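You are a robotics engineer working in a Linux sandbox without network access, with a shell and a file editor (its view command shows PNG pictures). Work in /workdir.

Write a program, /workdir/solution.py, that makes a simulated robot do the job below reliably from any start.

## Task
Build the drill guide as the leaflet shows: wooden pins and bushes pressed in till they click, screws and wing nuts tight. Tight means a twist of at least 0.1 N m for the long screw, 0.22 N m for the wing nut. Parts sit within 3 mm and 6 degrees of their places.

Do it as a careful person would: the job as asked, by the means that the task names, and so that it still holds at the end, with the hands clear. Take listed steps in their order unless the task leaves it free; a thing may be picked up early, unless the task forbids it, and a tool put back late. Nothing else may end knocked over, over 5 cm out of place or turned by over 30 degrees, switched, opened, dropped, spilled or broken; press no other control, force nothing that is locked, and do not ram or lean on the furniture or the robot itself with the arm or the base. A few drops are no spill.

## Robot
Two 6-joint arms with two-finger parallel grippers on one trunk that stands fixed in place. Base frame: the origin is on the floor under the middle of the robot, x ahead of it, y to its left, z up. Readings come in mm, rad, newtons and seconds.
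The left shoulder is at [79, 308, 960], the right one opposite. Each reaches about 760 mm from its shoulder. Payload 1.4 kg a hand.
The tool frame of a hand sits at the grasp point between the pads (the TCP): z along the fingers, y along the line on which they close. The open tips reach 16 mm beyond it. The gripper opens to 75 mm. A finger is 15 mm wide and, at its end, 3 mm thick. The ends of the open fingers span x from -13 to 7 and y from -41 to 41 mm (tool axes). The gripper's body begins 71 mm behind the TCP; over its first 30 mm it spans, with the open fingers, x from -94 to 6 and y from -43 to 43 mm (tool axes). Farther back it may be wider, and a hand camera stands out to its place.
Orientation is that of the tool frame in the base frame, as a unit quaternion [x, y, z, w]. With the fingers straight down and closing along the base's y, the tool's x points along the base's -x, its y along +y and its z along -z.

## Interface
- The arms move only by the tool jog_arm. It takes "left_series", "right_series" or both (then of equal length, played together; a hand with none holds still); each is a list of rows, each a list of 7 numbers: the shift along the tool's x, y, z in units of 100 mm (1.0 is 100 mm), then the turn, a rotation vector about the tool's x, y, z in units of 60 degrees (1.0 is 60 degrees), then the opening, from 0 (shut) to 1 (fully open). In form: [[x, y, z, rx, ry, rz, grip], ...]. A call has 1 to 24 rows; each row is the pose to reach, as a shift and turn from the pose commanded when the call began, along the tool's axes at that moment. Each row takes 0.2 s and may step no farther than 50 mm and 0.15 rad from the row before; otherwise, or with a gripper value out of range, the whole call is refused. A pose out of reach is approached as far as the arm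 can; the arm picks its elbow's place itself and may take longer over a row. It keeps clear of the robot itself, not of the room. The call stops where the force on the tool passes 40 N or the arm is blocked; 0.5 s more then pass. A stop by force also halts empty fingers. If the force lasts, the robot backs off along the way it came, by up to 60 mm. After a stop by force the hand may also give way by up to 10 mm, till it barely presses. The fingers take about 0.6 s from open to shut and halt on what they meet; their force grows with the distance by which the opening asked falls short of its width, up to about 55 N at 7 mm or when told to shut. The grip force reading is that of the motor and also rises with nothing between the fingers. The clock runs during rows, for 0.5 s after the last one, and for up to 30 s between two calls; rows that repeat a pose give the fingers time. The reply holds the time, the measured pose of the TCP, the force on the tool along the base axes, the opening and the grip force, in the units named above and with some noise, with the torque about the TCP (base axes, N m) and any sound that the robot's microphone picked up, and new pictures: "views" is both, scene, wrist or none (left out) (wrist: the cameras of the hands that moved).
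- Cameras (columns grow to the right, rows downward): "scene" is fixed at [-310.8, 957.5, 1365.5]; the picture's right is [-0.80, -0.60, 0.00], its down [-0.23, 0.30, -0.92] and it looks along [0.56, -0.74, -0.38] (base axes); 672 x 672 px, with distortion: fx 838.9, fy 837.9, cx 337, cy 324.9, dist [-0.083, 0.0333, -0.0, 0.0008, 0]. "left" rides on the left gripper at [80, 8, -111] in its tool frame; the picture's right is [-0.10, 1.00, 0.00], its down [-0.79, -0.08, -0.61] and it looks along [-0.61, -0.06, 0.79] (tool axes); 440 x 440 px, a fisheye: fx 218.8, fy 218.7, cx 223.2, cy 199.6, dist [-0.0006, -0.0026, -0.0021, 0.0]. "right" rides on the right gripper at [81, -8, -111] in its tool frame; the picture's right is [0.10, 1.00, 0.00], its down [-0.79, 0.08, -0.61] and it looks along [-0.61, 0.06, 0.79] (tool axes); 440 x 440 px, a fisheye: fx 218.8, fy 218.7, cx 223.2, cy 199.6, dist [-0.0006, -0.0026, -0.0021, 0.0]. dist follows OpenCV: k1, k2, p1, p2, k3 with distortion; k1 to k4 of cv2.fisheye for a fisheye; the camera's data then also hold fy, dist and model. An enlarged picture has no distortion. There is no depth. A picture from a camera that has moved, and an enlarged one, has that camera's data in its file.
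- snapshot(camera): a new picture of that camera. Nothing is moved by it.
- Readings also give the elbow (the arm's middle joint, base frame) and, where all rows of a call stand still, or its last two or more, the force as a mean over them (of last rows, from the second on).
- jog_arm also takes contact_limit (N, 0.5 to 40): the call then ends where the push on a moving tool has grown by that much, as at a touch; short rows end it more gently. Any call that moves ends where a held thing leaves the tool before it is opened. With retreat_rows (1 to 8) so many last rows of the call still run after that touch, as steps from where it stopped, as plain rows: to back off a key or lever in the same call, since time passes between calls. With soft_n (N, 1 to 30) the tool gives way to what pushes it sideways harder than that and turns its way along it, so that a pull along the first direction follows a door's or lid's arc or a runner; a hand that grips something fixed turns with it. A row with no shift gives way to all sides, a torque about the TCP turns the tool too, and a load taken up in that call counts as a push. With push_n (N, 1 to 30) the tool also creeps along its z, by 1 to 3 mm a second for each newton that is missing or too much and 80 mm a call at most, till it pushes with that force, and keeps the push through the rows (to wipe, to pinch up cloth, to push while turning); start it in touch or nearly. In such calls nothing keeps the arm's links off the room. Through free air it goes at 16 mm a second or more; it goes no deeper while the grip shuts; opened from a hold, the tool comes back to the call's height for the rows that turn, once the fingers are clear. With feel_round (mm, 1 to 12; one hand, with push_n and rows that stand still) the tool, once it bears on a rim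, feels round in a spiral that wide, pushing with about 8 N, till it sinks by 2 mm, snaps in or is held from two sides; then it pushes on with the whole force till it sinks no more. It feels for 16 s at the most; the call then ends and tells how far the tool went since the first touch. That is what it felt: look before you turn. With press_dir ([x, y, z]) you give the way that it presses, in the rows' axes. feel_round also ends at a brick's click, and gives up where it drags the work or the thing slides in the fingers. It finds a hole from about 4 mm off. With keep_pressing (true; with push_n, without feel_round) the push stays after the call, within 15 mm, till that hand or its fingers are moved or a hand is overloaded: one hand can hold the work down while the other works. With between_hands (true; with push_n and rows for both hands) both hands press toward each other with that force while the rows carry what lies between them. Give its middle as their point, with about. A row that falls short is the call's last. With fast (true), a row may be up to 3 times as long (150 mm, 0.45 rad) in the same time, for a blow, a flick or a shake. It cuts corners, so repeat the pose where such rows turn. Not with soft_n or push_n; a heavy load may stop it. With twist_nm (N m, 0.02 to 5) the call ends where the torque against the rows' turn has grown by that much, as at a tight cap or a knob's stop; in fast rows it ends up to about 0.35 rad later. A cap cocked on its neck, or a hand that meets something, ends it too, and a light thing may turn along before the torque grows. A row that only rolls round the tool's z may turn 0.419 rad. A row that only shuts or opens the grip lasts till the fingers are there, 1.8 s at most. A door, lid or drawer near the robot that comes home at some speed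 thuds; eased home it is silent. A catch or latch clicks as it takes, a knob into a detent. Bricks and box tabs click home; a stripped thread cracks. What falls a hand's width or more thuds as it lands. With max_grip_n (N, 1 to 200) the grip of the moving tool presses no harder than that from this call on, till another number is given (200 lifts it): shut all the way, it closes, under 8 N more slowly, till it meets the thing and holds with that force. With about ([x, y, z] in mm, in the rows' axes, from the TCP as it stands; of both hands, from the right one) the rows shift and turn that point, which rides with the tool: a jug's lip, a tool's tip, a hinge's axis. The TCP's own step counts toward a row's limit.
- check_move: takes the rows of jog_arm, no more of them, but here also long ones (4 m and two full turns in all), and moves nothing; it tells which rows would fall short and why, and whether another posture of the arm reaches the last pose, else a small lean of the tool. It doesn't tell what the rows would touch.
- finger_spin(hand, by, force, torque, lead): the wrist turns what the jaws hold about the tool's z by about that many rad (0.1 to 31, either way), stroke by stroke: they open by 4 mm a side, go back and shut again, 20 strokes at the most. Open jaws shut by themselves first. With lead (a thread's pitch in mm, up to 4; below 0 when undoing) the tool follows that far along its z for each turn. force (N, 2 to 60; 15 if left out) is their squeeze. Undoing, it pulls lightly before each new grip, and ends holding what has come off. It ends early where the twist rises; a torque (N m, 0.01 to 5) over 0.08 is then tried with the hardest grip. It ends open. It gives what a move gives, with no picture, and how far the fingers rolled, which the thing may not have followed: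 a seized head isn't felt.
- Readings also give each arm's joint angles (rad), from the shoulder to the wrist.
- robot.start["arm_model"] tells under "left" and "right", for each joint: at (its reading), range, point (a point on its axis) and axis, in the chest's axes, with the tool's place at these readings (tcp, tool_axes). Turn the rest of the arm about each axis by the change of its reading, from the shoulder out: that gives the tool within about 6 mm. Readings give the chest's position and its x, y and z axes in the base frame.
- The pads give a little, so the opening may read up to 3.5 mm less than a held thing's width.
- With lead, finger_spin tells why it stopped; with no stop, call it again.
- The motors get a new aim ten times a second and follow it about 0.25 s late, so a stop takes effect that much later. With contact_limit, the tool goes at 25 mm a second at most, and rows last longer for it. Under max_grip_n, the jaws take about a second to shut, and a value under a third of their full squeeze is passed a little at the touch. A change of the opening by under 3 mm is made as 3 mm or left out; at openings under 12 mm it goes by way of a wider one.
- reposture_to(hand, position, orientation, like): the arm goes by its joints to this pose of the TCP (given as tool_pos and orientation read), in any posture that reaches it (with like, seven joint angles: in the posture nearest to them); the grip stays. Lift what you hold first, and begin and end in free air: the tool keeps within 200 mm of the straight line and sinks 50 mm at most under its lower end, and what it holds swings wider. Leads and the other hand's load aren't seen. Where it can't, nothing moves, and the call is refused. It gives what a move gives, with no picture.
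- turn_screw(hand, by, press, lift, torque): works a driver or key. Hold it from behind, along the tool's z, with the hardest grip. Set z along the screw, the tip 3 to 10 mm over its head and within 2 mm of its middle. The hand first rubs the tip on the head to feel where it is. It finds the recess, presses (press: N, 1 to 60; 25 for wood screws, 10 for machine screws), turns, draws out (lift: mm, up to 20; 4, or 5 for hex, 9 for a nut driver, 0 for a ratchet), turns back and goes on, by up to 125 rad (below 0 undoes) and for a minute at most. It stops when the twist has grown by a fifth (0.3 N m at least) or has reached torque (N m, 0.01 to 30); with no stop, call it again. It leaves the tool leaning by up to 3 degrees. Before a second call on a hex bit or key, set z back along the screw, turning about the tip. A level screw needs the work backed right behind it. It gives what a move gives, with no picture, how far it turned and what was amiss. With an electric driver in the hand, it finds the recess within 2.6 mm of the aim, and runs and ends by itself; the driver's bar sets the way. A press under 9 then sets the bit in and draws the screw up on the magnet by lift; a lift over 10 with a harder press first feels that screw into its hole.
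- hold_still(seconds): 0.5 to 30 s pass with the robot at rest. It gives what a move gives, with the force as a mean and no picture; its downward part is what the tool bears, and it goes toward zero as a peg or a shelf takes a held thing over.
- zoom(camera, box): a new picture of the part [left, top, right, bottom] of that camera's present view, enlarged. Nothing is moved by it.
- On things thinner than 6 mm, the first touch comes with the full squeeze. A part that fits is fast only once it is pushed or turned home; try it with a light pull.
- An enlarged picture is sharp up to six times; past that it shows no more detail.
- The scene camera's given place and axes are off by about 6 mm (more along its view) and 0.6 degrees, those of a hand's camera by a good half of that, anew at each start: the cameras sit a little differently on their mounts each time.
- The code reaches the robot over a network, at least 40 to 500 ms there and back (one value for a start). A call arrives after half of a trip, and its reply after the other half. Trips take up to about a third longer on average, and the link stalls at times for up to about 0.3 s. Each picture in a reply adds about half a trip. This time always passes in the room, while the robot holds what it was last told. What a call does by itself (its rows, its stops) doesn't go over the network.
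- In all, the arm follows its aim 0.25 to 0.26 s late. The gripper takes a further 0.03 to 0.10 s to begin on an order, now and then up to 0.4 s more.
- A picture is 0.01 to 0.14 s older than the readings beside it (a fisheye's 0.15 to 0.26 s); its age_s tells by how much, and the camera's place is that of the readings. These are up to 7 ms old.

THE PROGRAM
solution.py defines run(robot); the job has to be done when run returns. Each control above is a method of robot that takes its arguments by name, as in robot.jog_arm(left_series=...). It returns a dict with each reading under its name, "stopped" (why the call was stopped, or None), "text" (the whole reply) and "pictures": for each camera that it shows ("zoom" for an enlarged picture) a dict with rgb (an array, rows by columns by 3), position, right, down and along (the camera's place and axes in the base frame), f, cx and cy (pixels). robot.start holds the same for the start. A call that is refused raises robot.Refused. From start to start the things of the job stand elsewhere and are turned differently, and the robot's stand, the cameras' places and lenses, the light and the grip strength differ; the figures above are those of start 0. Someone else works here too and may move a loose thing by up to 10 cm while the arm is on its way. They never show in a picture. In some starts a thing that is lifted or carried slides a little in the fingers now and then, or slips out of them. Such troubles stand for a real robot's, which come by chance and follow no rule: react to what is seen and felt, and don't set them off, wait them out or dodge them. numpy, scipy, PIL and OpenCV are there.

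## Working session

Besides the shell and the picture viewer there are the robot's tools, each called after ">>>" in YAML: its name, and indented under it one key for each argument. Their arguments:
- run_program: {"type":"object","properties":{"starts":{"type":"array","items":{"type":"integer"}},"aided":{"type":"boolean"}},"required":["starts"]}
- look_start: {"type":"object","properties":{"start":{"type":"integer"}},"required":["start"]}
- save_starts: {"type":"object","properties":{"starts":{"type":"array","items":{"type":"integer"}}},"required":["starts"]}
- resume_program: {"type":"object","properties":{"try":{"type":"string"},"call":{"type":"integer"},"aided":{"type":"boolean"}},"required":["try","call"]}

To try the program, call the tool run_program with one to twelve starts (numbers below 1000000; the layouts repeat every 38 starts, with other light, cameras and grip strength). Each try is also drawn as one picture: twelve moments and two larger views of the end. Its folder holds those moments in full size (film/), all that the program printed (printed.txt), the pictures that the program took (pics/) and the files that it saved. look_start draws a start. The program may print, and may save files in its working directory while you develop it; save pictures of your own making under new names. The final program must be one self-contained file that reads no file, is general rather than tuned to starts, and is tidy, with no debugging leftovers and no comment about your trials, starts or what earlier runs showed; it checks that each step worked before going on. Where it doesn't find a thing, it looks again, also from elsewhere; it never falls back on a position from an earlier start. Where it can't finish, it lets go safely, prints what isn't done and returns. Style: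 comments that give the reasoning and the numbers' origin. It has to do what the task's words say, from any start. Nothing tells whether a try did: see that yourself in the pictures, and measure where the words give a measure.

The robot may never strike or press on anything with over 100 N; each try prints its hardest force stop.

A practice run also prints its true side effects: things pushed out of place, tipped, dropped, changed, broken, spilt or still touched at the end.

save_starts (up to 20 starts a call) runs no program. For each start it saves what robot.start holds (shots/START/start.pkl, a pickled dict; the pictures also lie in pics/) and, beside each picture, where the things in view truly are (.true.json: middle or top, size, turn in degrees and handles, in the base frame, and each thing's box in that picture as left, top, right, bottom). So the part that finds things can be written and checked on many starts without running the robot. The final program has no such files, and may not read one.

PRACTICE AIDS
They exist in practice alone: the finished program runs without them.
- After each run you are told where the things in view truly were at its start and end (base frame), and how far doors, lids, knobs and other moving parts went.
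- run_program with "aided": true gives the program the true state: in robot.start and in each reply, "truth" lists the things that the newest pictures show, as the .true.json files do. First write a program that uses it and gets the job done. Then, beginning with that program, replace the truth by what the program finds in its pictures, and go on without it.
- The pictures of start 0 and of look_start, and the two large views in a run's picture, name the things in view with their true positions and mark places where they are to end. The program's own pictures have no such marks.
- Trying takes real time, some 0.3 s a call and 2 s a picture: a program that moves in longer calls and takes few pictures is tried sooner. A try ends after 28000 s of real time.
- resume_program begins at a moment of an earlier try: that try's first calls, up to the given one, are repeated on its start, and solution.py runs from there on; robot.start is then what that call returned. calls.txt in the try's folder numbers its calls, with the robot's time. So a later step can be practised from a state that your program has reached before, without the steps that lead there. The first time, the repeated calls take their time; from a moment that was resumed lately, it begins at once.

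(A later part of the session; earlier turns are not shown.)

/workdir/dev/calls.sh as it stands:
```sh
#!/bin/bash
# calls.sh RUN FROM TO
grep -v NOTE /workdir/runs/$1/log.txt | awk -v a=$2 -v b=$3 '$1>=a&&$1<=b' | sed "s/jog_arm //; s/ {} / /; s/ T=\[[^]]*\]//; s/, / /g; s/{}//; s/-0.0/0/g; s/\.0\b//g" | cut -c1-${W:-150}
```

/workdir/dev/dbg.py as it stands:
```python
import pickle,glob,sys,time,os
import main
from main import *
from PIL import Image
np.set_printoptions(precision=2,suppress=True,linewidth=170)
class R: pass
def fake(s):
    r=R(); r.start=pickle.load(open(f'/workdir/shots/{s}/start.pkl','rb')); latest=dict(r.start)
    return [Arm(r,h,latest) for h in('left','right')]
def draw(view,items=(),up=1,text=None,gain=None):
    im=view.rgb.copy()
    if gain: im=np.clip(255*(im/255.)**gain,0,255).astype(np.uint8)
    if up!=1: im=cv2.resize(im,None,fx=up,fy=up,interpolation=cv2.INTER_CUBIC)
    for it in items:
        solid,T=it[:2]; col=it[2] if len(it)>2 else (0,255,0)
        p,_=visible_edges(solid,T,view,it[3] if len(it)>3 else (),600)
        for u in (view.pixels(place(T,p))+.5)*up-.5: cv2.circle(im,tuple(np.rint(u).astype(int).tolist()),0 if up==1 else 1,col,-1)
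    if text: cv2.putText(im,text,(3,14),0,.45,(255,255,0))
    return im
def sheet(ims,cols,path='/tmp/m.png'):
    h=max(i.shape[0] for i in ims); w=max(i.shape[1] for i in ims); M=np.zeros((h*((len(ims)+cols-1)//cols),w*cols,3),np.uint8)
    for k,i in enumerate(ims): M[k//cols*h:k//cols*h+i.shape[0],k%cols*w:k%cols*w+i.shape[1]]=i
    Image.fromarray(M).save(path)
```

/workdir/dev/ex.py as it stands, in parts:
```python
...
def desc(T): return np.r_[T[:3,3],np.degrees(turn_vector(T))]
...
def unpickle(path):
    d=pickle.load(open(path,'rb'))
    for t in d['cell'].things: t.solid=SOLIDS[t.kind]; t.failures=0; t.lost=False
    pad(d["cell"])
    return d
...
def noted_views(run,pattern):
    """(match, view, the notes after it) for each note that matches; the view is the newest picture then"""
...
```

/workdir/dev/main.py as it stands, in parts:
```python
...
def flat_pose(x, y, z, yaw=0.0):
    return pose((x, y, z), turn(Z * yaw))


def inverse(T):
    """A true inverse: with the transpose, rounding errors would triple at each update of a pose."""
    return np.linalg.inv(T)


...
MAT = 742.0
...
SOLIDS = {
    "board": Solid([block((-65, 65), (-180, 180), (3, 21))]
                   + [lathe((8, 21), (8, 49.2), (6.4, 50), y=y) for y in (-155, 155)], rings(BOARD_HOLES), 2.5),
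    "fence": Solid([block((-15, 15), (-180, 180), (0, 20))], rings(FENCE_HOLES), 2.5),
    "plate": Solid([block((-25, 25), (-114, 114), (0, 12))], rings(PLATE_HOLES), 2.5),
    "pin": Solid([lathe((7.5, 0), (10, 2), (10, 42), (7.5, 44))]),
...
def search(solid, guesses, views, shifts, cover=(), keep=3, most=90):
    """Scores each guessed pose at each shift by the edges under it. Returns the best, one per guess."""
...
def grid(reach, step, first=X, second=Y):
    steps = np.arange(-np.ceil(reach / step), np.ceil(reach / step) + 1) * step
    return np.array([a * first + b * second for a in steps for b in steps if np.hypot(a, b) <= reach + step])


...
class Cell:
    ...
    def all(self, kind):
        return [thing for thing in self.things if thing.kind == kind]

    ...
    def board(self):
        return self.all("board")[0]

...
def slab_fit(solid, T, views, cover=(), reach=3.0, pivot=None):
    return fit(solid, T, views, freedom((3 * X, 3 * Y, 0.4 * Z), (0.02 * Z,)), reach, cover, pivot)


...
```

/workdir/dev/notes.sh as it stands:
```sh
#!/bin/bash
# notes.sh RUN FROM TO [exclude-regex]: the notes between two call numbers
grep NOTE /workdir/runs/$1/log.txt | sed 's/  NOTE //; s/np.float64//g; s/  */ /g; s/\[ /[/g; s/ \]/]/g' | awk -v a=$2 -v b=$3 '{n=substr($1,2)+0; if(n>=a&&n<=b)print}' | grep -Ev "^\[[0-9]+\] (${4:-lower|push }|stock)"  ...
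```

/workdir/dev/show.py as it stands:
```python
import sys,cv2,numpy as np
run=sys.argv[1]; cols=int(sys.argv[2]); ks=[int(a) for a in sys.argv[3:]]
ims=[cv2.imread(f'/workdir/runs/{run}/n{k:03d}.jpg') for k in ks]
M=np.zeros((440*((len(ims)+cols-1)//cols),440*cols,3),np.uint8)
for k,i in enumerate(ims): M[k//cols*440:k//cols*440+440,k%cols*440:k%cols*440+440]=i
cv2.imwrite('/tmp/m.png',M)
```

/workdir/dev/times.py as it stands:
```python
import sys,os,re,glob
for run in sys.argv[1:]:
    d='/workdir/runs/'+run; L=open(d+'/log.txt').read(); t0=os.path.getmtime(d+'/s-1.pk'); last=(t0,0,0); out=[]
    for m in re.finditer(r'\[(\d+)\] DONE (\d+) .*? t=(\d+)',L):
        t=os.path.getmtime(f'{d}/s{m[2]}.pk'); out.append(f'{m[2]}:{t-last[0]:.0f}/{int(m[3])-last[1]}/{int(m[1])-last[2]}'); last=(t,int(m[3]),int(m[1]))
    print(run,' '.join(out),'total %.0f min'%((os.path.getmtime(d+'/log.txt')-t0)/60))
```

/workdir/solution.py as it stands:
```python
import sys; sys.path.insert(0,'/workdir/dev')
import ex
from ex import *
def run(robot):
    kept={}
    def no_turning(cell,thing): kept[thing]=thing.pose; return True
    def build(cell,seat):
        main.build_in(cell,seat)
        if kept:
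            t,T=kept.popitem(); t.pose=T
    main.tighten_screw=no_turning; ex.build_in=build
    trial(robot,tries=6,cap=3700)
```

```bash
cd /workdir; W=170 dev/notes.sh 081_start51 480 600 'lower|slab guesses' | head -40; echo; W=170 dev/notes.sh 081_start47 440 496 'lower|slab guesses' | head -24
```

```text
[480] plan fence [329. -90.4 753.] 0 [(10.6, 'l', 42, True)]
[482] look fence 0.62 [-0. 0.8 0.2] 0.31 #54
[495] floor -21.60 3.60
[502] grip 23.70 30 [-21.6 5.2 -20.2] [0. -0. -0.1]
[505] TROUBLE the fence is not felt where it is seen
[517] seek 0.54 [0.5 1.1 0.1] -0.26 #55
[522] look fence 0.75 [-0.1 0. -0.] 1.83 #56
[522] plan fence [329.5 -89.2 752.4] 2 [(12.7, 'l', 42, True)]
[524] look fence 0.71 [1. 0.9 1.] 1.83 #57
[536] floor -20.13 3.08
[543] grip 23.70 30 [-21.1 6.6 -19.3] [0.1 -0. 0.2]
[546] plan fence [330.5 -88.3 753.4] 2 [(9.5, 'l', 42, True)]
[548] look fence 0.73 [-0.9 -1.3 -0.2] 1.83 #58
[557] floor -20.30 2.84
[562] grip 24.10 30 [-11.8 1.5 -12.2] [0.4 1.7 -0.7]
[564] plan fence [329.6 -89.6 753.1] 2 [(12.7, 'l', 42, True)]
[566] look fence 0.67 [-0.9 0.4 0.3] 1.83 #59
[577] floor -19.72 3.14
[582] HEARD thud, thud
[583] grip 24.10 30 [-11.3 0.3 -12.2] [-0.3 -0.1 -0.2]
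[585] plan fence [328.7 -89.3 753.4] 2 [(10.8, 'l', 42, True)]
[587] look fence 0.47 [11.4 -6.4 -0.1] 1.83 #60
[587] TROUBLE the fence is not where it was seen

[440] pressed #50
[443] work pin 0.96 [0.2 -0.6 0.] 0.68 #51
[443] high pin 0.80 [0.7 0.1 -1.9] #52
[443] DONE 1 pin t=787 cpu=100
[443] plan fence [331.3 -146.1 752.1] 0 [(0.0, 'r', 15, True)]
[446] look fence 0.66 [-0.7 1.1 -0.5] 0.35 #53
[456] grip 29.60 30 [-0.7 -0.8 -0.2] [0.2 0.1 0.3]
[459] TROUBLE the fence has slipped out of the fingers
[469] seek 0.63 [0.5 -0.3 -0.3] 0.69 #54
[471] look fence 0.74 [0.1 1.1 -0.] 0.77 #55
[471] plan fence [379.9 -140.7 751.4] 1 []
[471] plan fence [379.9 -140.7 751.4] 1 []
[473] look stop block 0.87 [-0.5 -1.2 0.] 0.00 #56
[480] grip 35.10 36 [-0. -0.4 -0.4] [-0. -0.1 0.1]
[484] in hand stop block 0.86 [1.3 0.1 -1.1] [-0.2 -0.6 -0.2] #57
[494] look stop block 0.85 [-0.7 -0.3 -0.1] 0.00 #58
[494] plan fence [379.9 -140.7 751.4] 1 []
[494] TROUBLE no hand gets the fence at [380. -141. 751.] to its seat
[494] plan fence [379.9 -140.7 751.4] 1 []
[494] plan fence [379.9 -140.7 751.4] 1 []
[494] plan fence [379.9 -140.7 751.4] 1 []
[494] TROUBLE no hand gets the fence at [380. -141. 751.] to its seat
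[494] plan fence [379.9 -140.7 751.4] 1 []
[494] plan fence [379.9 -140.7 751.4] 1 []
```

```bash
cd /workdir; nproc; for s in 2 4 5 14 16 17 18 41 44 47 49 51; do d=runs/081_start$s; echo $s $(date -r $d/solution.py +%H:%M) $(date -r $d/s-1.pk +%H:%M) $(date -r $d/log.txt +%H:%M) $(ls $d/pics/*.png | wc -l); done; python dev/times.py 081_start4 081_start17 | cut -c1-600
```

```text
2
2 00:40 00:48 02:31 412
4 00:39 00:47 01:58 249
5 00:39 00:47 03:29 446
14 00:40 00:48 01:56 440
16 00:39 00:48 02:38 343
17 00:40 00:48 02:18 262
18 00:40 00:48 01:24 145
41 00:40 00:48 02:18 372
44 00:39 00:47 02:11 278
47 00:40 00:48 01:07 99
49 00:40 00:48 02:14 286
51 00:40 00:48 01:26 126
081_start4 0:202/292/153 1:238/79/48 2:73/54/35 3:103/51/38 4:195/81/56 5:294/169/102 6:146/77/58 7:148/79/70 8:107/76/55 9:120/94/61 10:155/101/71 11:138/89/60 12:158/121/84 13:187/85/66 14:127/96/66 15:132/75/62 16:82/50/39 17:785/307/181 18:801/305/172 19:96/59/39 total 72 min
081_start17 0:267/370/163 1:412/181/109 2:135/56/34 3:93/53/30 4:301/166/77 5:284/214/95 6:157/102/63 7:143/84/55 8:162/109/60 9:212/113/76 10:185/124/72 11:205/132/77 12:185/154/76 13:274/98/65 14:113/71/39 15:154/83/55 16:133/75/49 17:891/358/173 18:886/344/167 19:159/121/64 total 89 min
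```

```bash
cd /workdir; python dev/show.py 081_start18 4 63 64 67 68; cp /tmp/m.png /tmp/m1.png; python dev/show.py 081_start51 4 54 57 59 60; cp /tmp/m.png /tmp/m2.png; python -c "
import cv2,numpy as np
cv2.imwrite('/tmp/m.png',np.vstack([cv2.imread('/tmp/m1.png'),cv2.imread('/tmp/m2.png')]))"
```

```text
(no output)
```

View /tmp/m.png

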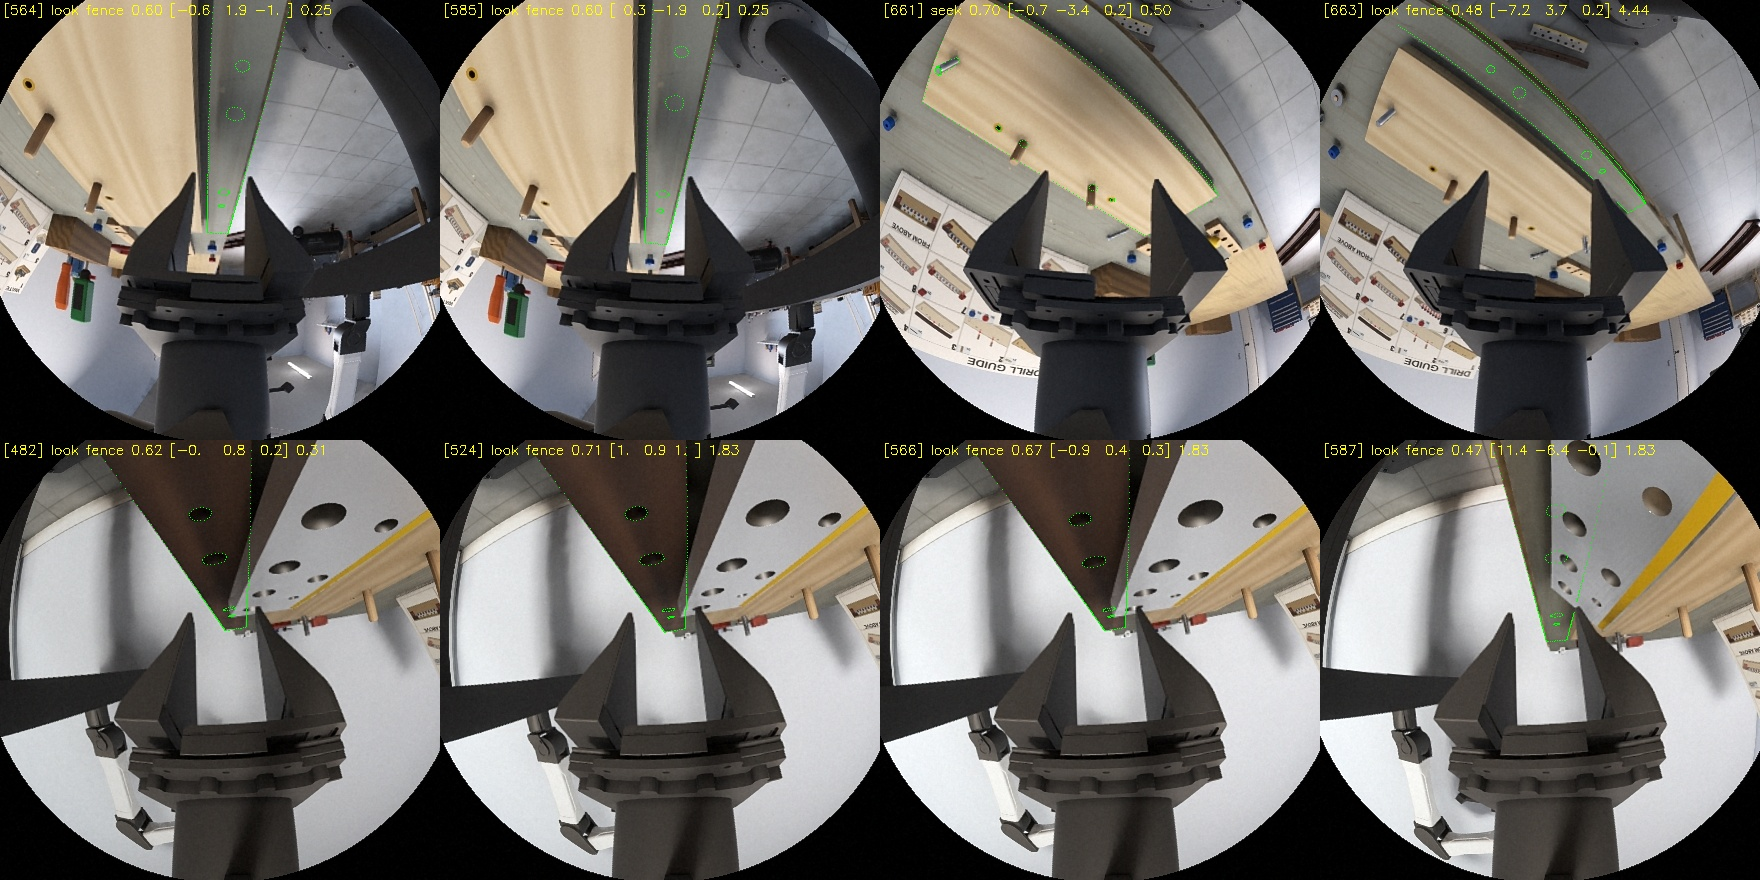

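```bash
cd /workdir; W=150 dev/notes.sh 081_start18 150 545 'lower|slab guesses|push|hop|felt|work|high|pressed' | grep -v "plan pin\|look pin\|in hand pin" | head -70
```

```text
[150] floor -0.25 0.02
[151] grip 3.30 6 [0.1 -0.2 0.6] [-0.1 -1.2 0.1]
[154] in hand screw 0.74 [5.3 -2.5 -11.] [-1.5 -1. 0.] #7
[170] look screw 0.75 [-5.5 2. -1.1] 86.60 #8
[172] look board 0.85 [-0.2 -0.1 -0.9] 0.00 #9
[178] pulled [-16.9 -0.3 0.] [-1.8 0.8 -3.8] 7.00 [3.0, 0.3, -1.8]
[182] look board 0.83 [-0. 1.2 -0.] 0.00 #10
[187] look board 0.82 [-1. -1.1 -0.3] 0.00 #11
[193] pulled [-20.2 -0.7 0.] [-0.1 -0.5 -2.8] 7.00 [1.3, 0.9, -1.7]
[197] look board 0.77 [0.4 -0.7 0.4] 0.00 #12
[199] look plate 0.87 [-1.1 1.1 0.2] 0.00 #13
[209] grip 49.40 50 [-0.4 -0.5 0.6] [0.1 -0.1 -0.2]
[212] in hand plate 0.86 [-0.1 -1. -1.] [-0.4 0. -0.] #14
[224] look plate 0.84 [0.1 0.6 -0.6] 0.31 #15
[226] look fence 0.71 [-0. 1.5 -0.1] 0.00 #16
[234] floor -1.70 3.02
[237] grip 29.40 30 [-0.8 -0.6 0.] [-0.4 -0. 0.2]
[240] in hand fence 0.81 [0.2 0.3 -2.] [-0.2 0.3 0.1] #17
[250] look fence 0.86 [0.4 0.5 -0.2] 0.25 #18
[255] look board 0.78 [-0.3 1.1 -0.7] 0.00 #19
[261] pulled [-50.6 -0.8 -0.] [0.1 2.3 -3.2] 7.00 [4.1, 0.5, -2.9]
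[265] look board 0.72 [-1. 0.8 0.] 0.00 #20
[270] look board 0.75 [0.1 -0.3 -0.3] 0.00 #21
[277] pulled [-92.5 -6.2 -0.] [1.1 -3.4 -4.] 7.00 [2.3, -2.4, -3.3]
[281] look board 0.68 [-0.1 -0.4 0.4] 0.00 #22
[285] look board 0.62 [-0.6 -0.1 0.] 0.00 #23
[291] pulled [-68.2 3.8 -0.] [0.2 7.5 -3.6] 7.00 [1.1, 3.8, -1.2]
[295] look board 0.69 [0.5 0.6 0.6] 0.00 #24
[300] look blue bush 0.95 [-1.6 0.1 0.] 0.04 #25
[308] grip 16.30 18.00 [0.2 0.1 -0.1] [0.3 -0. 0.3]
[312] in hand blue bush 0.90 [-2.1 -0.2 0.2] [-0.3 0.8 0.1] #26
[322] look blue bush 0.88 [2.4 0.3 -0.] 0.00 #27
[325] look screw 0.71 [-2.4 -0.9 0.5] 84.22 #28
[330] floor -0.44 1.14
[336] grip 3.30 6 [1.2 -0.8 0.1] [-0.4 0.3 -0.7]
[339] in hand screw 0.56 [5.1 -6.6 -8.2] [-1.8 -1.3 0.] #29
[352] look screw 0.69 [-4.4 6.4 0.9] 83.33 #30
[356] look board 0.79 [-0. 0.3 -0.7] 0.00 #31
[362] pulled [-29.6 -5.4 -0.] [0.5 -0.3 0.] 7.00 [-0.2, 0.1, -1.6]
[366] look board 0.77 [0.2 -0.6 0.5] 0.00 #32
[378] grip 8.80 10 [0.1 0.2 1.4] [-0.3 0. -0.1]
[427] HEARD snap
[432] DONE 0 pin t=884 cpu=87
[444] grip 8.80 10 [-0.4 1.4 -1.2] [0.1 -0.5 0.5]
[479] HEARD snap
[484] DONE 1 pin t=967 cpu=89
[484] plan fence [331. -115.3 752.4] 0 [(0.4, 'r', 27, True)]
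[489] look fence 0.85 [-1.3 0.4 -0.3] 0.25 #56
[498] floor -27.53 2.81
[502] HEARD thud, thud, thud, thud
[505] grip 24.00 30 [-9.2 -0. -18.9] [-0.3 -0.1 -0.3]
[507] plan fence [329.7 -114.8 752.1] 0 [(1.6, 'r', 27, True)]
[509] look fence 0.61 [9.7 7.1 -0.3] 0.25 #57
[509] plan fence [339.4 -107.7 751.8] 0 [(4.1, 'r', 21, True)]
[512] look fence 0.62 [1.9 -1.1 0.1] 0.25 #58
[521] floor -17.95 9.10
[528] grip 24.00 30 [2.1 6.7 -8.4] [-0. 1.1 0.2]
[530] plan fence [341.3 -108.8 751.8] 0 [(7.4, 'r', 21, True)]
[532] look fence 0.62 [0.7 -0.9 -0.] 0.25 #59
[532] plan fence [342. -109.8 751.8] 0 []
[532] plan fence [342. -109.8 751.8] 0 []
[536] look screw 0.74 [-0.6 -0.8 -0.2] 83.98 #60
[541] grip 3.30 6 [1.1 -0.1 0.8] [-0.1 0.3 0.1]
[545] in hand screw 0.78 [9.1 -3.5 -7.4] [-0.2 -1.6 -0.] #61
```

```bash
cd /workdir; W=150 dev/notes.sh 081_start51 150 482 'lower|slab guesses|push|hop|felt|work|high|pressed' | grep -v "plan pin\|look pin\|in hand pin" | head -60
```

```text
[152] grip 49.50 50 [-0.4 -0.2 0.] [0.2 -0.1 -0.2]
[155] in hand plate 0.82 [0.4 0.3 -0.3] [0.4 -0.9 -0.2] #8
[166] look plate 0.79 [0.1 -0.6 -0.1] 0.35 #9
[171] look fence 0.70 [-0.4 -2. 0.8] 0.00 #10
[184] grip 29.50 30 [0.7 0.8 1.7] [0.2 -0.6 -0.5]
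[187] in hand fence 0.68 [-0.1 1.1 0.2] [-0.2 0.1 0.1] #11
[197] look fence 0.71 [-1.6 -0.8 0.7] 0.33 #12
[202] look board 0.80 [-0.3 0. 0.6] 0.00 #13
[208] pulled [-48.1 6.6 0.] [0.8 -4.7 -1.5] 7.00 [1.8, -2.3, -0.1]
[212] look board 0.77 [-0.8 -0.5 0.3] 0.00 #14
[217] look board 0.77 [-0.5 -0.1 -0.4] 0.00 #15
[222] pulled [-53.5 8.8 -0.] [1.4 0.1 -5.4] 7.20 [0.9, 0.6, -2.9]
[226] look board 0.75 [-1.6 0.5 0.4] 0.00 #16
[228] look plate 0.77 [-1.8 -0.4 0.8] 0.35 #17
[234] grip 49.30 50 [0.5 -0.1 0.2] [-0. 0.1 -0.1]
[237] in hand plate 0.74 [-0.3 1.3 -7.1] [0.2 0.4 0.1] #18
[252] look plate 0.51 [-0.3 -0.8 -0.] 1.21 #19
[254] look fence 0.72 [-0.1 0. -0.6] 0.33 #20
[261] grip 29.50 30 [-0.5 0.6 0.6] [0.1 0.3 0.1]
[264] in hand fence 0.86 [-0. 0.8 -0.3] [0.8 -0. 0.] #21
[276] look fence 0.86 [-1.2 -0.6 0.3] 0.31 #22
[281] look board 0.70 [0.2 -0.2 -0.2] 0.00 #23
[287] pulled [-55.3 7.8 -0.] [0. -8.5 -4.] 7.20 [0.4, -3.7, -1.4]
[291] look board 0.68 [-0.1 -0.4 0.2] 0.00 #24
[295] look board 0.63 [0.3 -0. -0.1] 0.00 #25
[301] pulled [-66.7 14.7 -0.] [1.7 0. -3.8] 7.20 [3.8, 0.7, -3.3]
[305] look board 0.52 [-0. -0.2 0.6] 0.00 #26
[310] look board 0.68 [-0.7 1.1 -0.3] 0.00 #27
[316] pulled [-24. 2.4 -0.] [1.4 -2.3 -2.2] 7.20 [3.7, -0.5, -2.9]
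[320] look board 0.68 [-0.3 -0.8 0.1] 0.00 #28
[332] grip 8.50 10 [0.6 -0.7 0.9] [0. 0.8 1.1]
[368] HEARD snap
[373] DONE 0 pin t=737 cpu=78
[383] grip 8.70 10 [0.5 -0.1 0.3] [-1.4 0.6 0.2]
[430] HEARD snap
[434] DONE 1 pin t=836 cpu=80
[434] plan fence [330.2 -90. 752.6] 0 [(9.2, 'l', 42, True)]
[439] look fence 0.83 [-1.4 -0.2 0.1] 0.31 #52
[450] floor -23.44 3.04
[457] grip 23.70 30 [-16.7 0.2 -16.4] [0.8 1.1 1.]
[459] plan fence [328.8 -90.3 752.7] 0 [(9.9, 'l', 42, True)]
[461] look fence 0.69 [0.2 -0.1 0.3] 0.31 #53
[471] floor -22.29 3.37
[478] grip 23.70 30 [-14.9 -0.5 -14.8] [0.3 0.6 -0.]
[480] plan fence [329. -90.4 753.] 0 [(10.6, 'l', 42, True)]
[482] look fence 0.62 [-0. 0.8 0.2] 0.31 #54
```

```bash
cd /workdir; python dev/show.py 081_start18 4 15 32 56 57; cp /tmp/m.png /tmp/m1.png; python dev/show.py 081_start51 4 18 19 22 52; cp /tmp/m.png /tmp/m2.png; python -c "
import cv2,numpy as np
cv2.imwrite('/tmp/m.png',np.vstack([cv2.imread('/tmp/m1.png'),cv2.imread('/tmp/m2.png')]))"; dev/calls.sh 081_start18 489 505 | cut -c1-175
```

```text
489 snapshot r
490 r n=7 [7.7 2.7 16.3 0 0 -0.1 40] -> t=987.3 p=[387.8 -7.6 796] F=[-3.7 -3.4 12] w=39.8/0.1 {"right joints allow a turn about the tool's z of": [2.
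491 r n=3 [1.3 6.1 5.5 -1.2 -0.3 0.3 40] -> t=988.9 p=[387.9 -6.9 795.5] F=[-2.6 -3.6 15.3] w=39.8/0 {"right joints allow a turn about the tool's z of
492 r n=3 [1.8 6 5.2 -1.2 -0.2 0.3 40] -> t=990.4 p=[388 -5.8 795.4] F=[-2 -5.1 17.5] w=39.8/0 {"right joints allow a turn about the tool's z of": [2.
493 r n=3 [2.7 5.9 4.7 -1.2 0 0.4 40] -> t=992 p=[388.1 -5.2 795.1] F=[-3.2 -6.8 17.9] w=39.8/0.1 {"right joints allow a turn about the tool's z of": 
494 r n=3 [3.1 5.8 4.5 -1.2 0.1 0.5 40] -> t=993.5 p=[388.1 -4.2 794.5] F=[-3.6 -6.5 21.7] w=39.8/0 {"right joints allow a turn about the tool's z of"
495 r n=3 [3.8 5.7 4.1 -1.2 0.3 0.6 40] -> t=995 p=[387.9 -4.1 794.3] F=[-4.3 -8.5 22.3] w=39.8/0 {"right joints allow a turn about the tool's z of": 
496 r n=2 [2.4 1.8 1.9 -0.4 0.3 0.3 40] -> t=996.3 p=[387.9 -3.6 794.1] F=[-3.1 -7.5 23.2] w=39.8/0 {"right joints allow a turn about the tool's z of"
497 r n=2 [2.7 1.8 1.7 -0.4 0.3 0.3 40] -> t=997.6 p=[388 -3.3 793.7] F=[-5 -10.6 24.5] w=39.6/0 {"right joints allow a turn about the tool's z of": [
498 r n=2 [2.9 1.8 1.6 -0.4 0.4 0.3 40] -> t=999 p=[388 -2.8 793.6] F=[-3.7 -8.8 25.8] w=39.6/0.1 {"right joints allow a turn about the tool's z of": 
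499 r n=3 [-33 -38.8 -49.2 7.8 -2.7 -1.1 40] -> t=1000.5 p=[390.6 -5 797.5] F=[-3.3 -3.3 2.4] w=40/0 {"right joints allow a turn about the tool's z of
500 r n=3 [2.4 6 2 -1.2 0.2 0.5 40] -> t=1002.1 p=[390.5 -4.5 797.5] F=[-1.7 -2.3 3.2] w=40/0.1 {"right joints allow a turn about the tool's z of": [2
501 r n=3 [2.8 5.9 1.9 -1.2 0.3 0.6 40] -> t=1003.6 p=[389.9 -4 797.6] F=[0.5 -1.1 4.9] w=40/0.1 {"right joints allow a turn about the tool's z of": [
502 r n=3 [3.3 5.8 1.8 -1.2 0.4 0.6 40] -> t=1005.2 p=[373.2 -7.8 784.2] F=[-0.6 -1.6 0.9] w=40/0 {"right joints allow a turn about the tool's z of": 
503 r n=3 [-3.9 -5.8 -4.7 1.2 -0.2 -0.5 40] -> t=1006.8 p=[375.8 -8 785] F=[0.3 0.3 -0.2] w=40/0.1 {"right joints allow a turn about the tool's z of":
504 r n=3 [-4.1 -4.1 -4.5 0.8 -0.3 -0.4 40] -> t=1008.3 p=[380.4 -6.7 789.9] F=[-0.7 -0.1 -1.6] w=40/0 {"right joints allow a turn about the tool's z 
505 r n=3 [0 0 0 0 0 0 24] -> t=1010.1 p=[380.5 -6.5 790.3] F=[0.4 -0.1 -0.6] w=24/0.1 {"right joints allow a turn about the tool's z of": [2.967 -1.2
```

View /tmp/m.png

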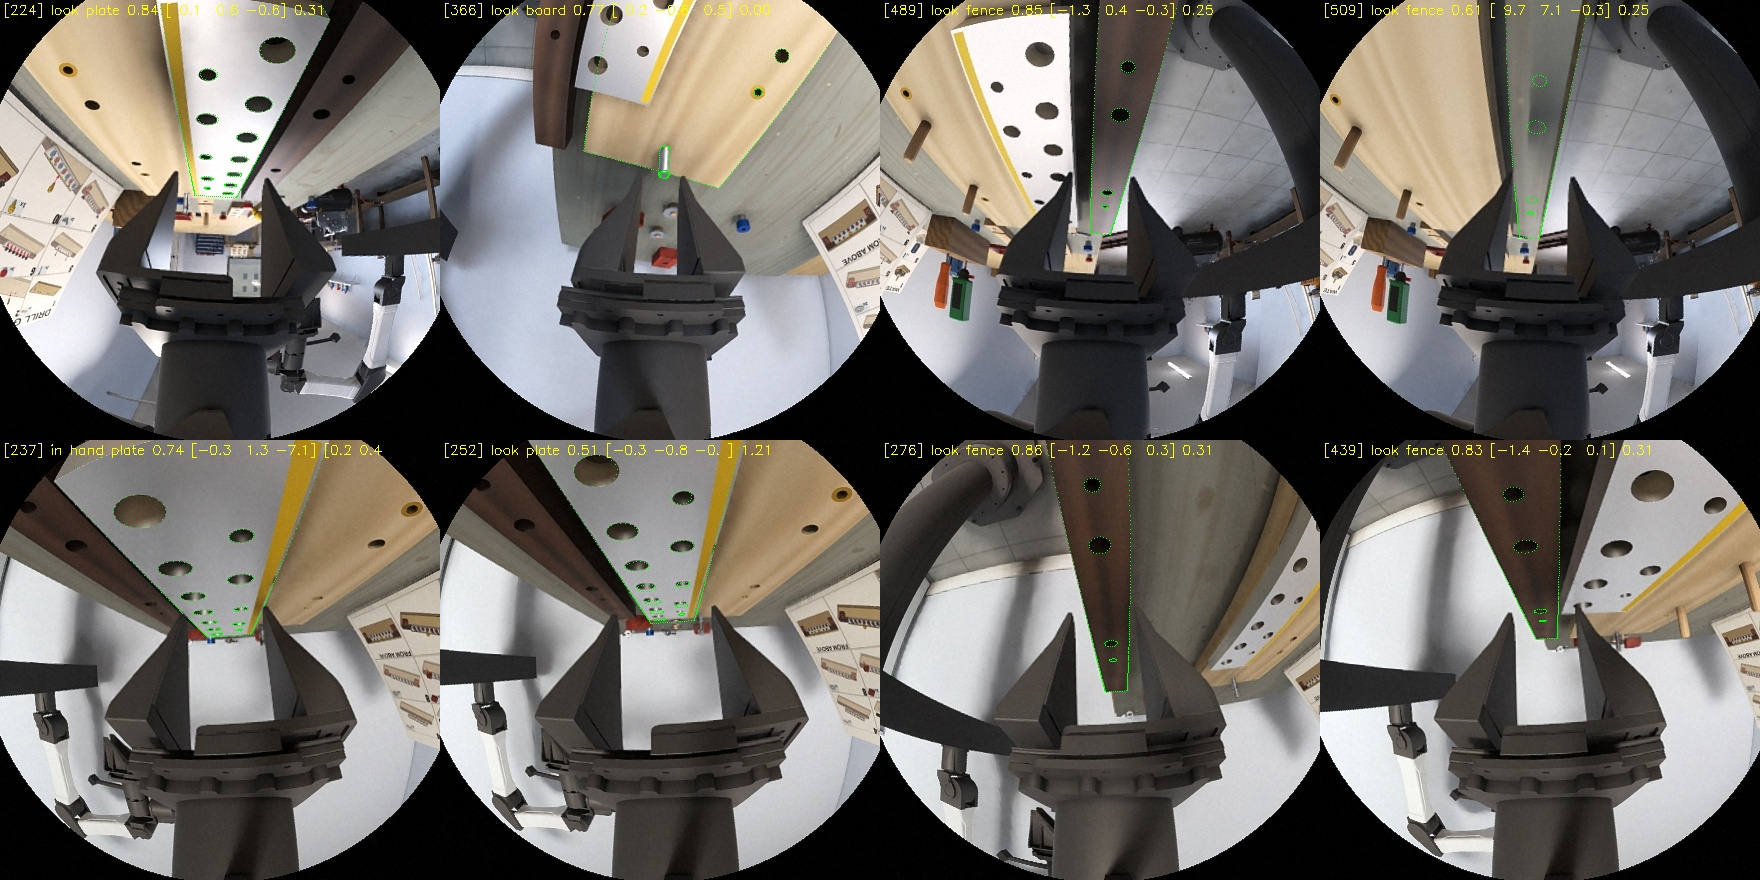

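```bash
cd /workdir; cat > /tmp/t3.py <<'EOF'
import sys,re; sys.path.insert(0,'/workdir/dev')
from ex import *
main.note=lambda *a:None
for run,first in zip(sys.argv[1::2],sys.argv[2::2]):
    cell,out=noted_views(run,r'\[(\d+)\] (look board|look plate|look fence|pulled|in hand plate)(.*)')
    end=unpickle(f'/workdir/runs/{run}/s0.pk')['cell']; B=end.board.pose; S=SOLIDS
    print(run,'model: plate in board',desc(inverse(B)@end.all('plate')[0].pose))
    n=0
    for m,load,after in out:
        if int(m[1])<int(first): continue
        n+=1
        if n>22: break
        if m[2]!='look board' and m[2]!='look plate': print('   ',m[1],m[2],m[3][:50]); continue
        v=load(); g=[flat_pose(x,y,MAT,a) for x in np.arange(B[0,3]-20,600,30) for y in (B[1,3]-15,B[1,3]+15) for a in np.radians(np.arange(-12,13,3))]
        b=max((slab_fit(S['board'],T,[v],(),3) for T in search(S['board'],g,[v],grid(20,2.5),keep=4,most=150)),key=lambda r:r[1])
        g=[b[0]@flat_pose(-45,0,21,a) for a in np.radians(np.arange(-6,7,1.5))]
        p=max((slab_fit(S['plate'],T,[v],(),2) for T in search(S['plate'],g,[v],grid(20,1.5),keep=3,most=200)),key=lambda r:r[1])
        print('   ',m[1],m[2],v.arm.name[0],'board %.2f'%b[1],b[0][:2,3],'plate %.2f'%p[1],desc(inverse(b[0])@p[0])[[0,1,2,5]])
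EOF
OMP_NUM_THREADS=1 python /tmp/t3.py 081_start18 213 081_start51 238 2>&1 | cut -c1-150
```

```text
081_start18 model: plate in board [-40.1   1.5  21.    0.2   0.2  -0.2]
    224 look plate r board 0.62 [ 551.7 -109.9] plate 0.84 [-41.6  -2.   21.5   0. ]
    226 look fence  0.71 [-0.   1.5 -0.1] 0.00 #16
    250 look fence  0.86 [ 0.4  0.5 -0.2] 0.25 #18
    255 look board l board 0.79 [ 549.8 -111.8] plate 0.85 [-39.8  -1.3  20.7  -0.4]
    261 pulled  [-50.6  -0.8  -0. ] [ 0.1  2.3 -3.2] 7.00 [4.1, 0
    265 look board l board 0.72 [ 523.8 -107.2] plate 0.88 [-42.6  -1.6  20.8   1. ]
    270 look board r board 0.71 [ 523.9 -107.5] plate 0.85 [-42.7  -1.   21.    1.1]
    277 pulled  [-92.5  -6.2  -0. ] [ 1.1 -3.4 -4. ] 7.00 [2.3, -
    281 look board r board 0.64 [ 477.4 -118.8] plate 0.88 [-47.6  -0.4  21.   -1.1]
    285 look board l board 0.62 [ 476.8 -119. ] plate 0.89 [-47.5  -0.8  20.8  -1. ]
    291 pulled  [-68.2   3.8  -0. ] [ 0.2  7.5 -3.6] 7.00 [1.1, 3
    295 look board l board 0.56 [ 443.8 -106.2] plate 0.88 [-48.7  -0.2  21.1  -0.9]
    356 look board r board 0.73 [ 443.8 -106. ] plate 0.83 [-48.6  -1.2  20.9  -0.6]
    362 pulled  [-29.6  -5.4  -0. ] [ 0.5 -0.3  0. ] 7.00 [-0.2, 
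    366 look board r board 0.73 [ 430.6 -111.7] plate 0.86 [-49.1  -1.4  21.2  -0.6]
    489 look fence  0.85 [-1.3  0.4 -0.3] 0.25 #56
    509 look fence  0.61 [ 9.7  7.1 -0.3] 0.25 #57
    512 look fence  0.62 [ 1.9 -1.1  0.1] 0.25 #58
    532 look fence  0.62 [ 0.7 -0.9 -0. ] 0.25 #59
    564 look fence  0.60 [-0.6  1.9 -1. ] 0.25 #63
    585 look fence  0.60 [ 0.3 -1.9  0.2] 0.25 #64
    605 look fence  0.59 [-0.  -1.3  0.1] 0.25 #65
081_start51 model: plate in board [-38.2  -2.3  23.4  -1.2   0.2   0.9]
    252 look plate l board 0.51 [424.5 -68.7] plate 0.26 [-34.   -2.1  21.   -0.6]
    254 look fence  0.72 [-0.1  0.  -0.6] 0.33 #20
    276 look fence  0.86 [-1.2 -0.6  0.3] 0.31 #22
    281 look board r board 0.71 [ 500.3 -105.5] plate 0.60 [-41.9   4.6  21.   -1.9]
    287 pulled  [-55.3   7.8  -0. ] [ 0.  -8.5 -4. ] 7.20 [0.4, -
    291 look board r board 0.68 [ 472.4 -110.3] plate 0.45 [-55.9   5.9  21.   -6.9]
    295 look board l board 0.64 [ 472.7 -110.4] plate 0.59 [-55.    5.9  20.8  -6.7]
    301 pulled  [-66.7  14.7  -0. ] [ 1.7  0.  -3.8] 7.20 [3.8, 0
    305 look board l board 0.51 [440.5 -96.1] plate 0.62 [-58.    5.1  20.9  -4.9]
    310 look board r board 0.68 [439.9 -94.8] plate 0.42 [-57.9   5.5  21.   -5.3]
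    316 pulled  [-24.    2.4  -0. ] [ 1.4 -2.3 -2.2] 7.20 [3.7, -
    320 look board r board 0.69 [429.1 -97.6] plate 0.43 [-57.5   5.8  20.9  -4.9]
    439 look fence  0.83 [-1.4 -0.2  0.1] 0.31 #52
    461 look fence  0.69 [ 0.2 -0.1  0.3] 0.31 #53
    482 look fence  0.62 [-0.   0.8  0.2] 0.31 #54
    522 look fence  0.75 [-0.1  0.  -0. ] 1.83 #56
    524 look fence  0.71 [1.  0.9 1. ] 1.83 #57
    548 look fence  0.73 [-0.9 -1.3 -0.2] 1.83 #58
    566 look fence  0.67 [-0.9  0.4  0.3] 1.83 #59
    587 look fence  0.47 [11.4 -6.4 -0.1] 1.83 #60
    603 look fence  0.40 [-6.6 -5.5  0. ] 2.81 #62
    605 look fence  0.43 [-9.9  1.9  0.4] 0.79 #63
```

```bash
cd /workdir; W=130 dev/notes.sh 081_start5 130 800 'lower|slab guesses|push |plan|look|grip|floor|felt' | head -95
```

```text
[133] in hand index pin 0.90 [0.5 -0.5 -0.3] [-1.1 -0.1 -0.1] #4
[153] pulled [-17.1 -1.8 0.] [1.9 0.9 -3.3] 7.10 [8.9, -1.8, -2.8]
[167] pulled [-16.7 -1.9 -0.] [1.8 -0.1 -3.] 7.10 [-1.9, -0.4, -2.2]
[186] in hand plate 0.85 [-0.3 -1.4 -0.4] [-0.4 0.5 -0.1] #11
[208] in hand blue bush 0.92 [-0. -0.4 0.6] [-1.2 0.4 -0.] #14
[235] in hand fence 0.94 [-0.1 0.1 -0.1] [-0.3 0.2 0.1] #17
[254] pulled [-49.6 -4.9 -0.] [4.4 7.7 -2.1] 7.10 [4.6, 3.6, 2.1]
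[269] pulled [-89.3 -14.6 0.] [3.8 1.4 -0.2] 6.70 [1.7, 0.1, -1.5]
[283] pulled [-61.6 -1.4 -0.] [1.6 10.2 0.1] 6.90 [4.2, 3.1, 2.9]
[296] pulled [-20.9 -13.2 -0.] [0.9 5.4 -2.7] 7.10 [0.1, 2.6, -4.0]
[317] in hand pin 0.90 [-0.5 -0. -0.1] [0. 1. -0.3] #28
[317] work pin 0.82 [-0.3 0.7 0.] -0.11 #29
[326] in hand pin 0.82 [0. -0. 0.] [0. 0.2 -0.1] #30
[326] work pin 0.95 [2.8 1.7 0.] 0.19 #31
[334] hop [-1.1 0.2 -5.5] 4.45 [0. 0. 0.] [0.4 -0.3 -0.]
[340] pushed [-3.1 0.3 -12.3] 8.51 #32
[344] work pin 0.92 [-1.3 -0.4 0.] 0.06 #33
[344] high pin 0.89 [-0.3 -0.2 3.1] #34
[346] work pin 0.95 [-0.9 -0.2 0.] 0.19 #35
[346] high pin 0.85 [-0.1 0.1 2.3] #36
[358] HEARD snap
[359] pressed #37
[362] work pin 0.94 [-0.9 -1.9 0.] 0.06 #38
[362] high pin 0.85 [-0. -0. -1.6] #39
[362] DONE 0 pin t=636 cpu=81
[377] in hand pin 0.92 [1. -1.5 -0.1] [0.3 0.7 -0.4] #41
[377] work pin 0.80 [1. 2.2 0.] 0.09 #42
[385] in hand pin 0.93 [-0.1 -0. 0.] [-0.1 0. -0.3] #43
[385] work pin 0.96 [0.2 -0.3 0.] 0.07 #44
[394] hop [0. -0.2 -6.6] 5.74 [0. 0. 0.] [0.4 -0.3 -0.]
[399] pushed [-2.7 1.7 -15.4] 11.95 #45
[403] work pin 0.93 [0. -1. 0.] 0.06 #46
[403] high pin 0.94 [-0.3 0.4 1.1] #47
[408] work pin 0.95 [-1.7 0.2 0.] 0.18 #48
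[408] high pin 0.91 [0.1 -0.3 -0.4] #49
[418] HEARD snap
[419] pressed #50
[422] work pin 0.96 [0.8 -0.6 0.] -0.06 #51
[422] high pin 0.90 [0.1 -0.1 -2.1] #52
[422] DONE 1 pin t=720 cpu=82
[438] in hand fence 0.72 [-0. -0.8 0.1] [-0.1 -0.1 0.] #54
[438] work fence 0.81 [0.5 -0.5 0.] -0.29 #55
[452] hop [-0.2 -0.2 -32.6] 32.37 [0. 0. 0.] [0.4 0.3 -0.]
[453] pushed [-0.2 -0.2 -32.6] 32.37 #56
[456] work fence 0.70 [-0.8 0.2 0.] -0.51 #57
[457] seek 0.64 [0.2 0.1 0.3] -0.36 #58
[457] work fence 0.73 [-0.2 -0.4 0.] -0.49 #59
[457] high fence 0.77 [0.2 0.2 0.1] #60
[457] DONE 2 fence t=764 cpu=83
[470] in hand plate 0.89 [0.3 -0.3 -0.2] [-0.1 -0.6 0.] #62
[470] work plate 0.80 [0.9 -0.4 0.] -0.46 #63
[481] hop [-0.3 -0.6 -12.8] 12.46 [0. 0. 0.] [0.4 0.3 -0.]
[482] pushed [-0.3 -0.6 -12.8] 12.46 #64
[485] work plate 0.74 [-0. 1.1 0.] -0.12 #65
[485] high plate 0.86 [-0.7 -0.8 -0.2] #66
[485] DONE 3 plate t=800 cpu=84
[501] in hand screw 0.87 [-3. -4.8 -0.6] [-0.8 0.5 0.1] #68
[530] in hand screw 0.96 [-0.3 0.5 -2.8] [-0.1 -0. 0.1] #70
[530] work screw 0.93 [-1.8 -0.3 0.] -0.29 #71
[542] in hand screw 0.97 [0. 0.2 0.] [-0. 0. -0.1] #72
[542] work screw 0.97 [-0.1 0.3 0.] -0.19 #73
[550] hop [-1.1 -0.4 -17.9] 17.79 [0. 0. 0.] [0.4 0.3 -0.]
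[551] pushed [-1.1 -0.4 -17.9] 17.79 #74
[557] work screw 0.96 [0.5 -1.1 0.] -0.25 #75
[557] high screw 0.94 [-0.2 0. 3.] #76
[557] DONE 4 screw t=918 cpu=88
[572] in hand screw 0.89 [-2.5 -4.4 -1.1] [0. 1. 0.1] #78
[615] in hand screw 0.96 [0.9 -1.1 -3.] [-0. 0.4 -0.2] #81
[615] work screw 0.89 [0.4 -2.2 0.] -0.51 #82
[626] in hand screw 0.95 [0.2 -0.2 0.] [-0. 0. -0.1] #83
[626] work screw 0.99 [-0.2 -0. 0.] -0.47 #84
[635] hop [-0.2 -0.2 -17.9] 17.83 [0. 0. 0.] [0.5 0.2 -0.]
[636] pushed [-0.2 -0.2 -17.9] 17.83 #85
[642] work screw 0.76 [-4.5 1.2 0.] -2.04 #86
[642] high screw 0.50 [0. 0. 23.7] #87
[642] astray 23.69 [-0.1 -0.1 6.7]
[646] work screw 0.60 [-0.1 1. 0.] -0.69 #88
[647] seek 0.53 [5.8 -0.8 -0.1] -0.01 #89
[647] work screw 0.54 [-5.8 0.4 0.] -0.53 #90
[647] high screw 0.87 [0.3 0.4 4.4] #91
[649] work screw 0.46 [0.6 -0.8 0.] -1.12 #92
[650] seek 0.58 [4.6 -1.2 -0.4] -0.32 #93
[650] work screw 0.63 [-4.2 -0.1 0.] -1.97 #94
[650] high screw 0.54 [-0.2 0.4 2.7] #95
[675] TROUBLE the screw does not come out of its seat
[677] work screw 0.48 [-2.6 1.7 0.] -2.82 #96
[678] seek 0.45 [-3.5 3. 0.1] -1.80 #97
[678] work screw 0.45 [-2.6 3.4 0.] -2.33 #98
[678] TROUBLE the board does not show where it was seen
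[692] seek 0.44 [-0.7 -0.9 -0.3] -0.88 #99
[696] work screw 0.38 [-2.2 1.4 0.] -1.90 #101
[697] seek 0.47 [-0.8 1.7 0.3] -1.67 #102
[697] work screw 0.41 [-2.2 1.6 0.] -1.33 #103
[697] TROUBLE the board does not show where it was seen
[711] seek 0.44 [-0.5 -0.1 -0.1] -0.66 #104
```

```bash
cd /workdir; python dev/show.py 081_start5 4 83 85 86 89 91 95 97 99; dev/calls.sh 081_start5 634 676 | cut -c1-125 | grep -v "zoom\|snapshot"
```

```text
634 r n=2 [-3.1 0 4 0 -0.1 0 0] -> t=1042 p=[483.2 -88.2 824.3] F=[-5.2 -6.3 2] w=2.3/59 {"right joints allow a turn about th
635 r n=2 [-2.1 0.1 2.2 0 -0.1 -0.1 0] -> t=1043 p=[482.8 -87.5 820.4] F=[-0.7 -0.7 0.4] w=2.9/57.1 {"right joints allow a tu
637 r n=3 [0 0 0 0 0 0 0] {'max_grip_n': 12} -> t=1044.4 p=[482.6 -87.9 818.5] F=[1.7 1.5 0.5] w=3.6/15.1 {"right joints allo
638 r n=3 [0 0 0 0 0 0 0] {'max_grip_n': 3} -> t=1046.1 p=[482.4 -87.7 818.7] F=[0.1 -0.1 0.6] w=4/6.5 {"right joints allow a
639 r n=3 [0 0 0 0 0 0 8] {'max_grip_n': 200} -> t=1047.4 p=[480.9 -89.6 818.7] F=[0.9 0.7 0.1] w=10.5/29.2 {"right joints al
640 r n=3 [0 0 0 0 0 0 14.9] -> t=1048.8 p=[480.8 -89.7 819.5] F=[-1 0.6 2.1] w=15.3/0.1 {"right joints allow a turn about th
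641 r n=8 [15.1 1.3 -22.6 0 0.6 0.2 14.9] -> t=1051 p=[479.9 -91.8 840] F=[-0.2 1 -0.5] w=15.3/0 {"right joints allow a turn 
643 r n=5 [5.3 1.9 -6.7 -0.3 0 -0.1 14.9] -> t=1052.9 p=[477.8 -93.6 847.1] F=[0.3 -0.6 -1.3] w=15.3/0.1 {"right joints allow
644 r n=5 [3.8 2.7 -6 -0.3 0 -0.2 14.9] -> t=1054.5 p=[475.7 -95.4 854.9] F=[-0.6 -0.2 -0.5] w=15.3/0.1 {"right joints allow 
645 r n=20 [4.1 -2.8 9.7 -13.1 -39.1 78.3 21] -> t=1059.2 p=[484.8 -97 854.6] F=[-4.5 -2.1 0.4] w=21.4/0 {"right joints allow
648 r n=12 [-0.3 1.6 17.1 11.8 4.5 57.4 21] -> t=1064.1 p=[486.2 -92 839] F=[-3 -0.6 -0.9] w=21.4/0.2 {"right joints allow a 
651 r n=6 [0.8 -0.6 20.1 0.5 2.4 1 21] -> t=1067.3 p=[489.1 -93.2 820] F=[-3.9 -2 -0.6] w=21.4/0.1 {"right joints allow a tur
652 r n=3 [-0.3 -1.3 0.1 0.3 0 0 21] -> t=1068.5 p=[489.6 -93.7 819.9] F=[-0.3 -0.7 -0.6] w=21.4/0.1 {"right joints allow a t
653 r n=3 [0.1 -0.9 0 0.2 0 0 21] -> t=1069.7 p=[488.3 -94.3 818.2] F=[1.6 0.7 0.5] w=21.4/0 {"right joints allow a turn abou
654 r n=3 [-1 -0.3 0.1 0 -0.2 0 21] -> t=1070.9 p=[488.8 -95.8 817.9] F=[-0.8 0.3 0.3] w=21.4/0 {"right joints allow a turn a
655 r n=3 [-0.5 1 0 -0.2 -0.1 0 21] -> t=1072.1 p=[491 -94.6 819.9] F=[-4.1 -0.3 -0.4] w=21.4/0 {"right joints allow a turn a
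656 r n=3 [1.3 -0.2 -0.2 0.1 0.3 -0.1 21] -> t=1073.3 p=[489.1 -95.2 817.2] F=[2.4 2.1 0.5] w=21.4/0 {"right joints allow a t
657 r n=2 [0.2 0.4 3 -0.1 0 0 21] -> t=1074.3 p=[490.1 -94.9 816.5] F=[-0.6 0.6 0.8] w=21.4/0 {"right joints allow a turn abo
658 r n=2 [0.8 0.2 2.9 0 0.1 0 21] -> t=1075.3 p=[490.5 -94.8 815.3] F=[0.2 0.5 1.3] w=21.4/0.1 {"right joints allow a turn a
659 r n=2 [1 0.1 2.1 0 0.2 0 21] -> t=1076.3 p=[490.2 -94.3 814.4] F=[2.7 2.1 2] w=21.2/0 {"right joints allow a turn about t
660 r n=2 [0.7 -0.3 1.4 0.1 0.1 0 21] -> t=1077.2 p=[490.6 -94.4 814.6] F=[-0.4 1.1 1.9] w=21.2/0 {"right joints allow a turn
661 r n=2 [0.9 -0.2 1.6 0.1 0.2 0 21] -> t=1078.2 p=[491.3 -94.1 814.7] F=[3.7 1.8 2.3] w=21.2/0 {"right joints allow a turn 
662 r n=2 [1.4 -0.4 1.7 0.1 0.3 0 21] -> t=1079.2 p=[492.2 -94 814.7] F=[2.3 2 4.7] w=21.2/0.1 {"right joints allow a turn ab
663 r n=3 [-7 2.9 -10.3 -1 -1.9 0 21] -> t=1080.4 p=[492.5 -93.8 815.3] F=[3.2 1.5 0.8] w=21.2/0 {"right joints allow a turn 
664 r n=3 [2.5 -0.9 -0.4 0.2 0.6 -0.1 21] -> t=1081.6 p=[492.1 -93.9 815.5] F=[4.3 1 2.5] w=21.2/0.2 {"right joints allow a t
665 r n=3 [2.2 -0.8 -0.3 0.2 0.5 -0.1 21] -> t=1082.8 p=[488.3 -95.2 815.6] F=[-1.1 -0.3 -0.4] w=21.4/0.1 {"right joints allo
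666 r n=3 [0 0 0 0 0 0 5] -> t=1084.7 p=[486.6 -94.2 815.2] F=[0.1 0.6 0.2] w=10.3/36.1 {"right joints allow a turn about the
667 r n=3 [0 0 0 0 0 0 0] -> t=1085.9 p=[485.7 -94.8 815.4] F=[-0.2 -0.2 3.1] w=9.7/58.2 {"right joints allow a turn about th
668 r n=10 [-2 -0.3 -30.9 -0.3 0.3 0.3 0] -> t=1088.5 p=[482.3 -95.4 824.6] F=[-3.1 -2.1 -8.4] w=9.2/57.8 {"right joints allo
669 r n=3 [0.9 0.3 30.9 0.3 -0.7 -0.2 0] -> t=1089.7 p=[486.3 -95.6 820.1] F=[8.2 4.8 3.3] w=9.2/58.2 {"right joints allow a 
670 r n=3 [1.3 -0.6 -5.1 0.3 0.6 0.6 0] -> t=1090.8 p=[488 -95.3 820.1] F=[0.3 0.6 -2] w=9.2/58.1 {"right joints allow a turn
671 r n=3 [0 0 0 0 0 0 0] {'max_grip_n': 12} -> t=1092 p=[487.5 -95.7 820] F=[-2.7 -2.7 -1] w=9.4/13.7 {"right joints allow a
672 r n=3 [0 0 0 0 0 0 0] {'max_grip_n': 3} -> t=1093.2 p=[486.4 -96.5 819.7] F=[-4.3 -2.5 -1.1] w=10.5/6.5 {"right joints al
673 r n=3 [0 0 0 0 0 0 15.2] {'max_grip_n': 200} -> t=1094.4 p=[485.9 -96 820.6] F=[-3.1 -1.5 -0.4] w=15.5/0.1 {"right joints
674 r n=3 [0 0 0 0 0 0 21] -> t=1095.6 p=[486.3 -95.5 820.6] F=[-7 -4.2 -1.3] w=20.6/0.1 {"right joints allow a turn about th
675 r n=8 [-2.9 -0.5 -25 -0.1 0.1 0 21] -> t=1097.8 p=[485.1 -96.9 840.1] F=[0.1 -0.7 -0.2] w=20.6/0.1 {"right joints allow a
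676 r n=7 [-1.2 0.7 12.8 -3.6 -3.2 -27 75] -> t=1099.8 p=[489.5 -97 830] F=[9 4.1 0.2] w=74.8/0 {"right joints allow a turn a
```

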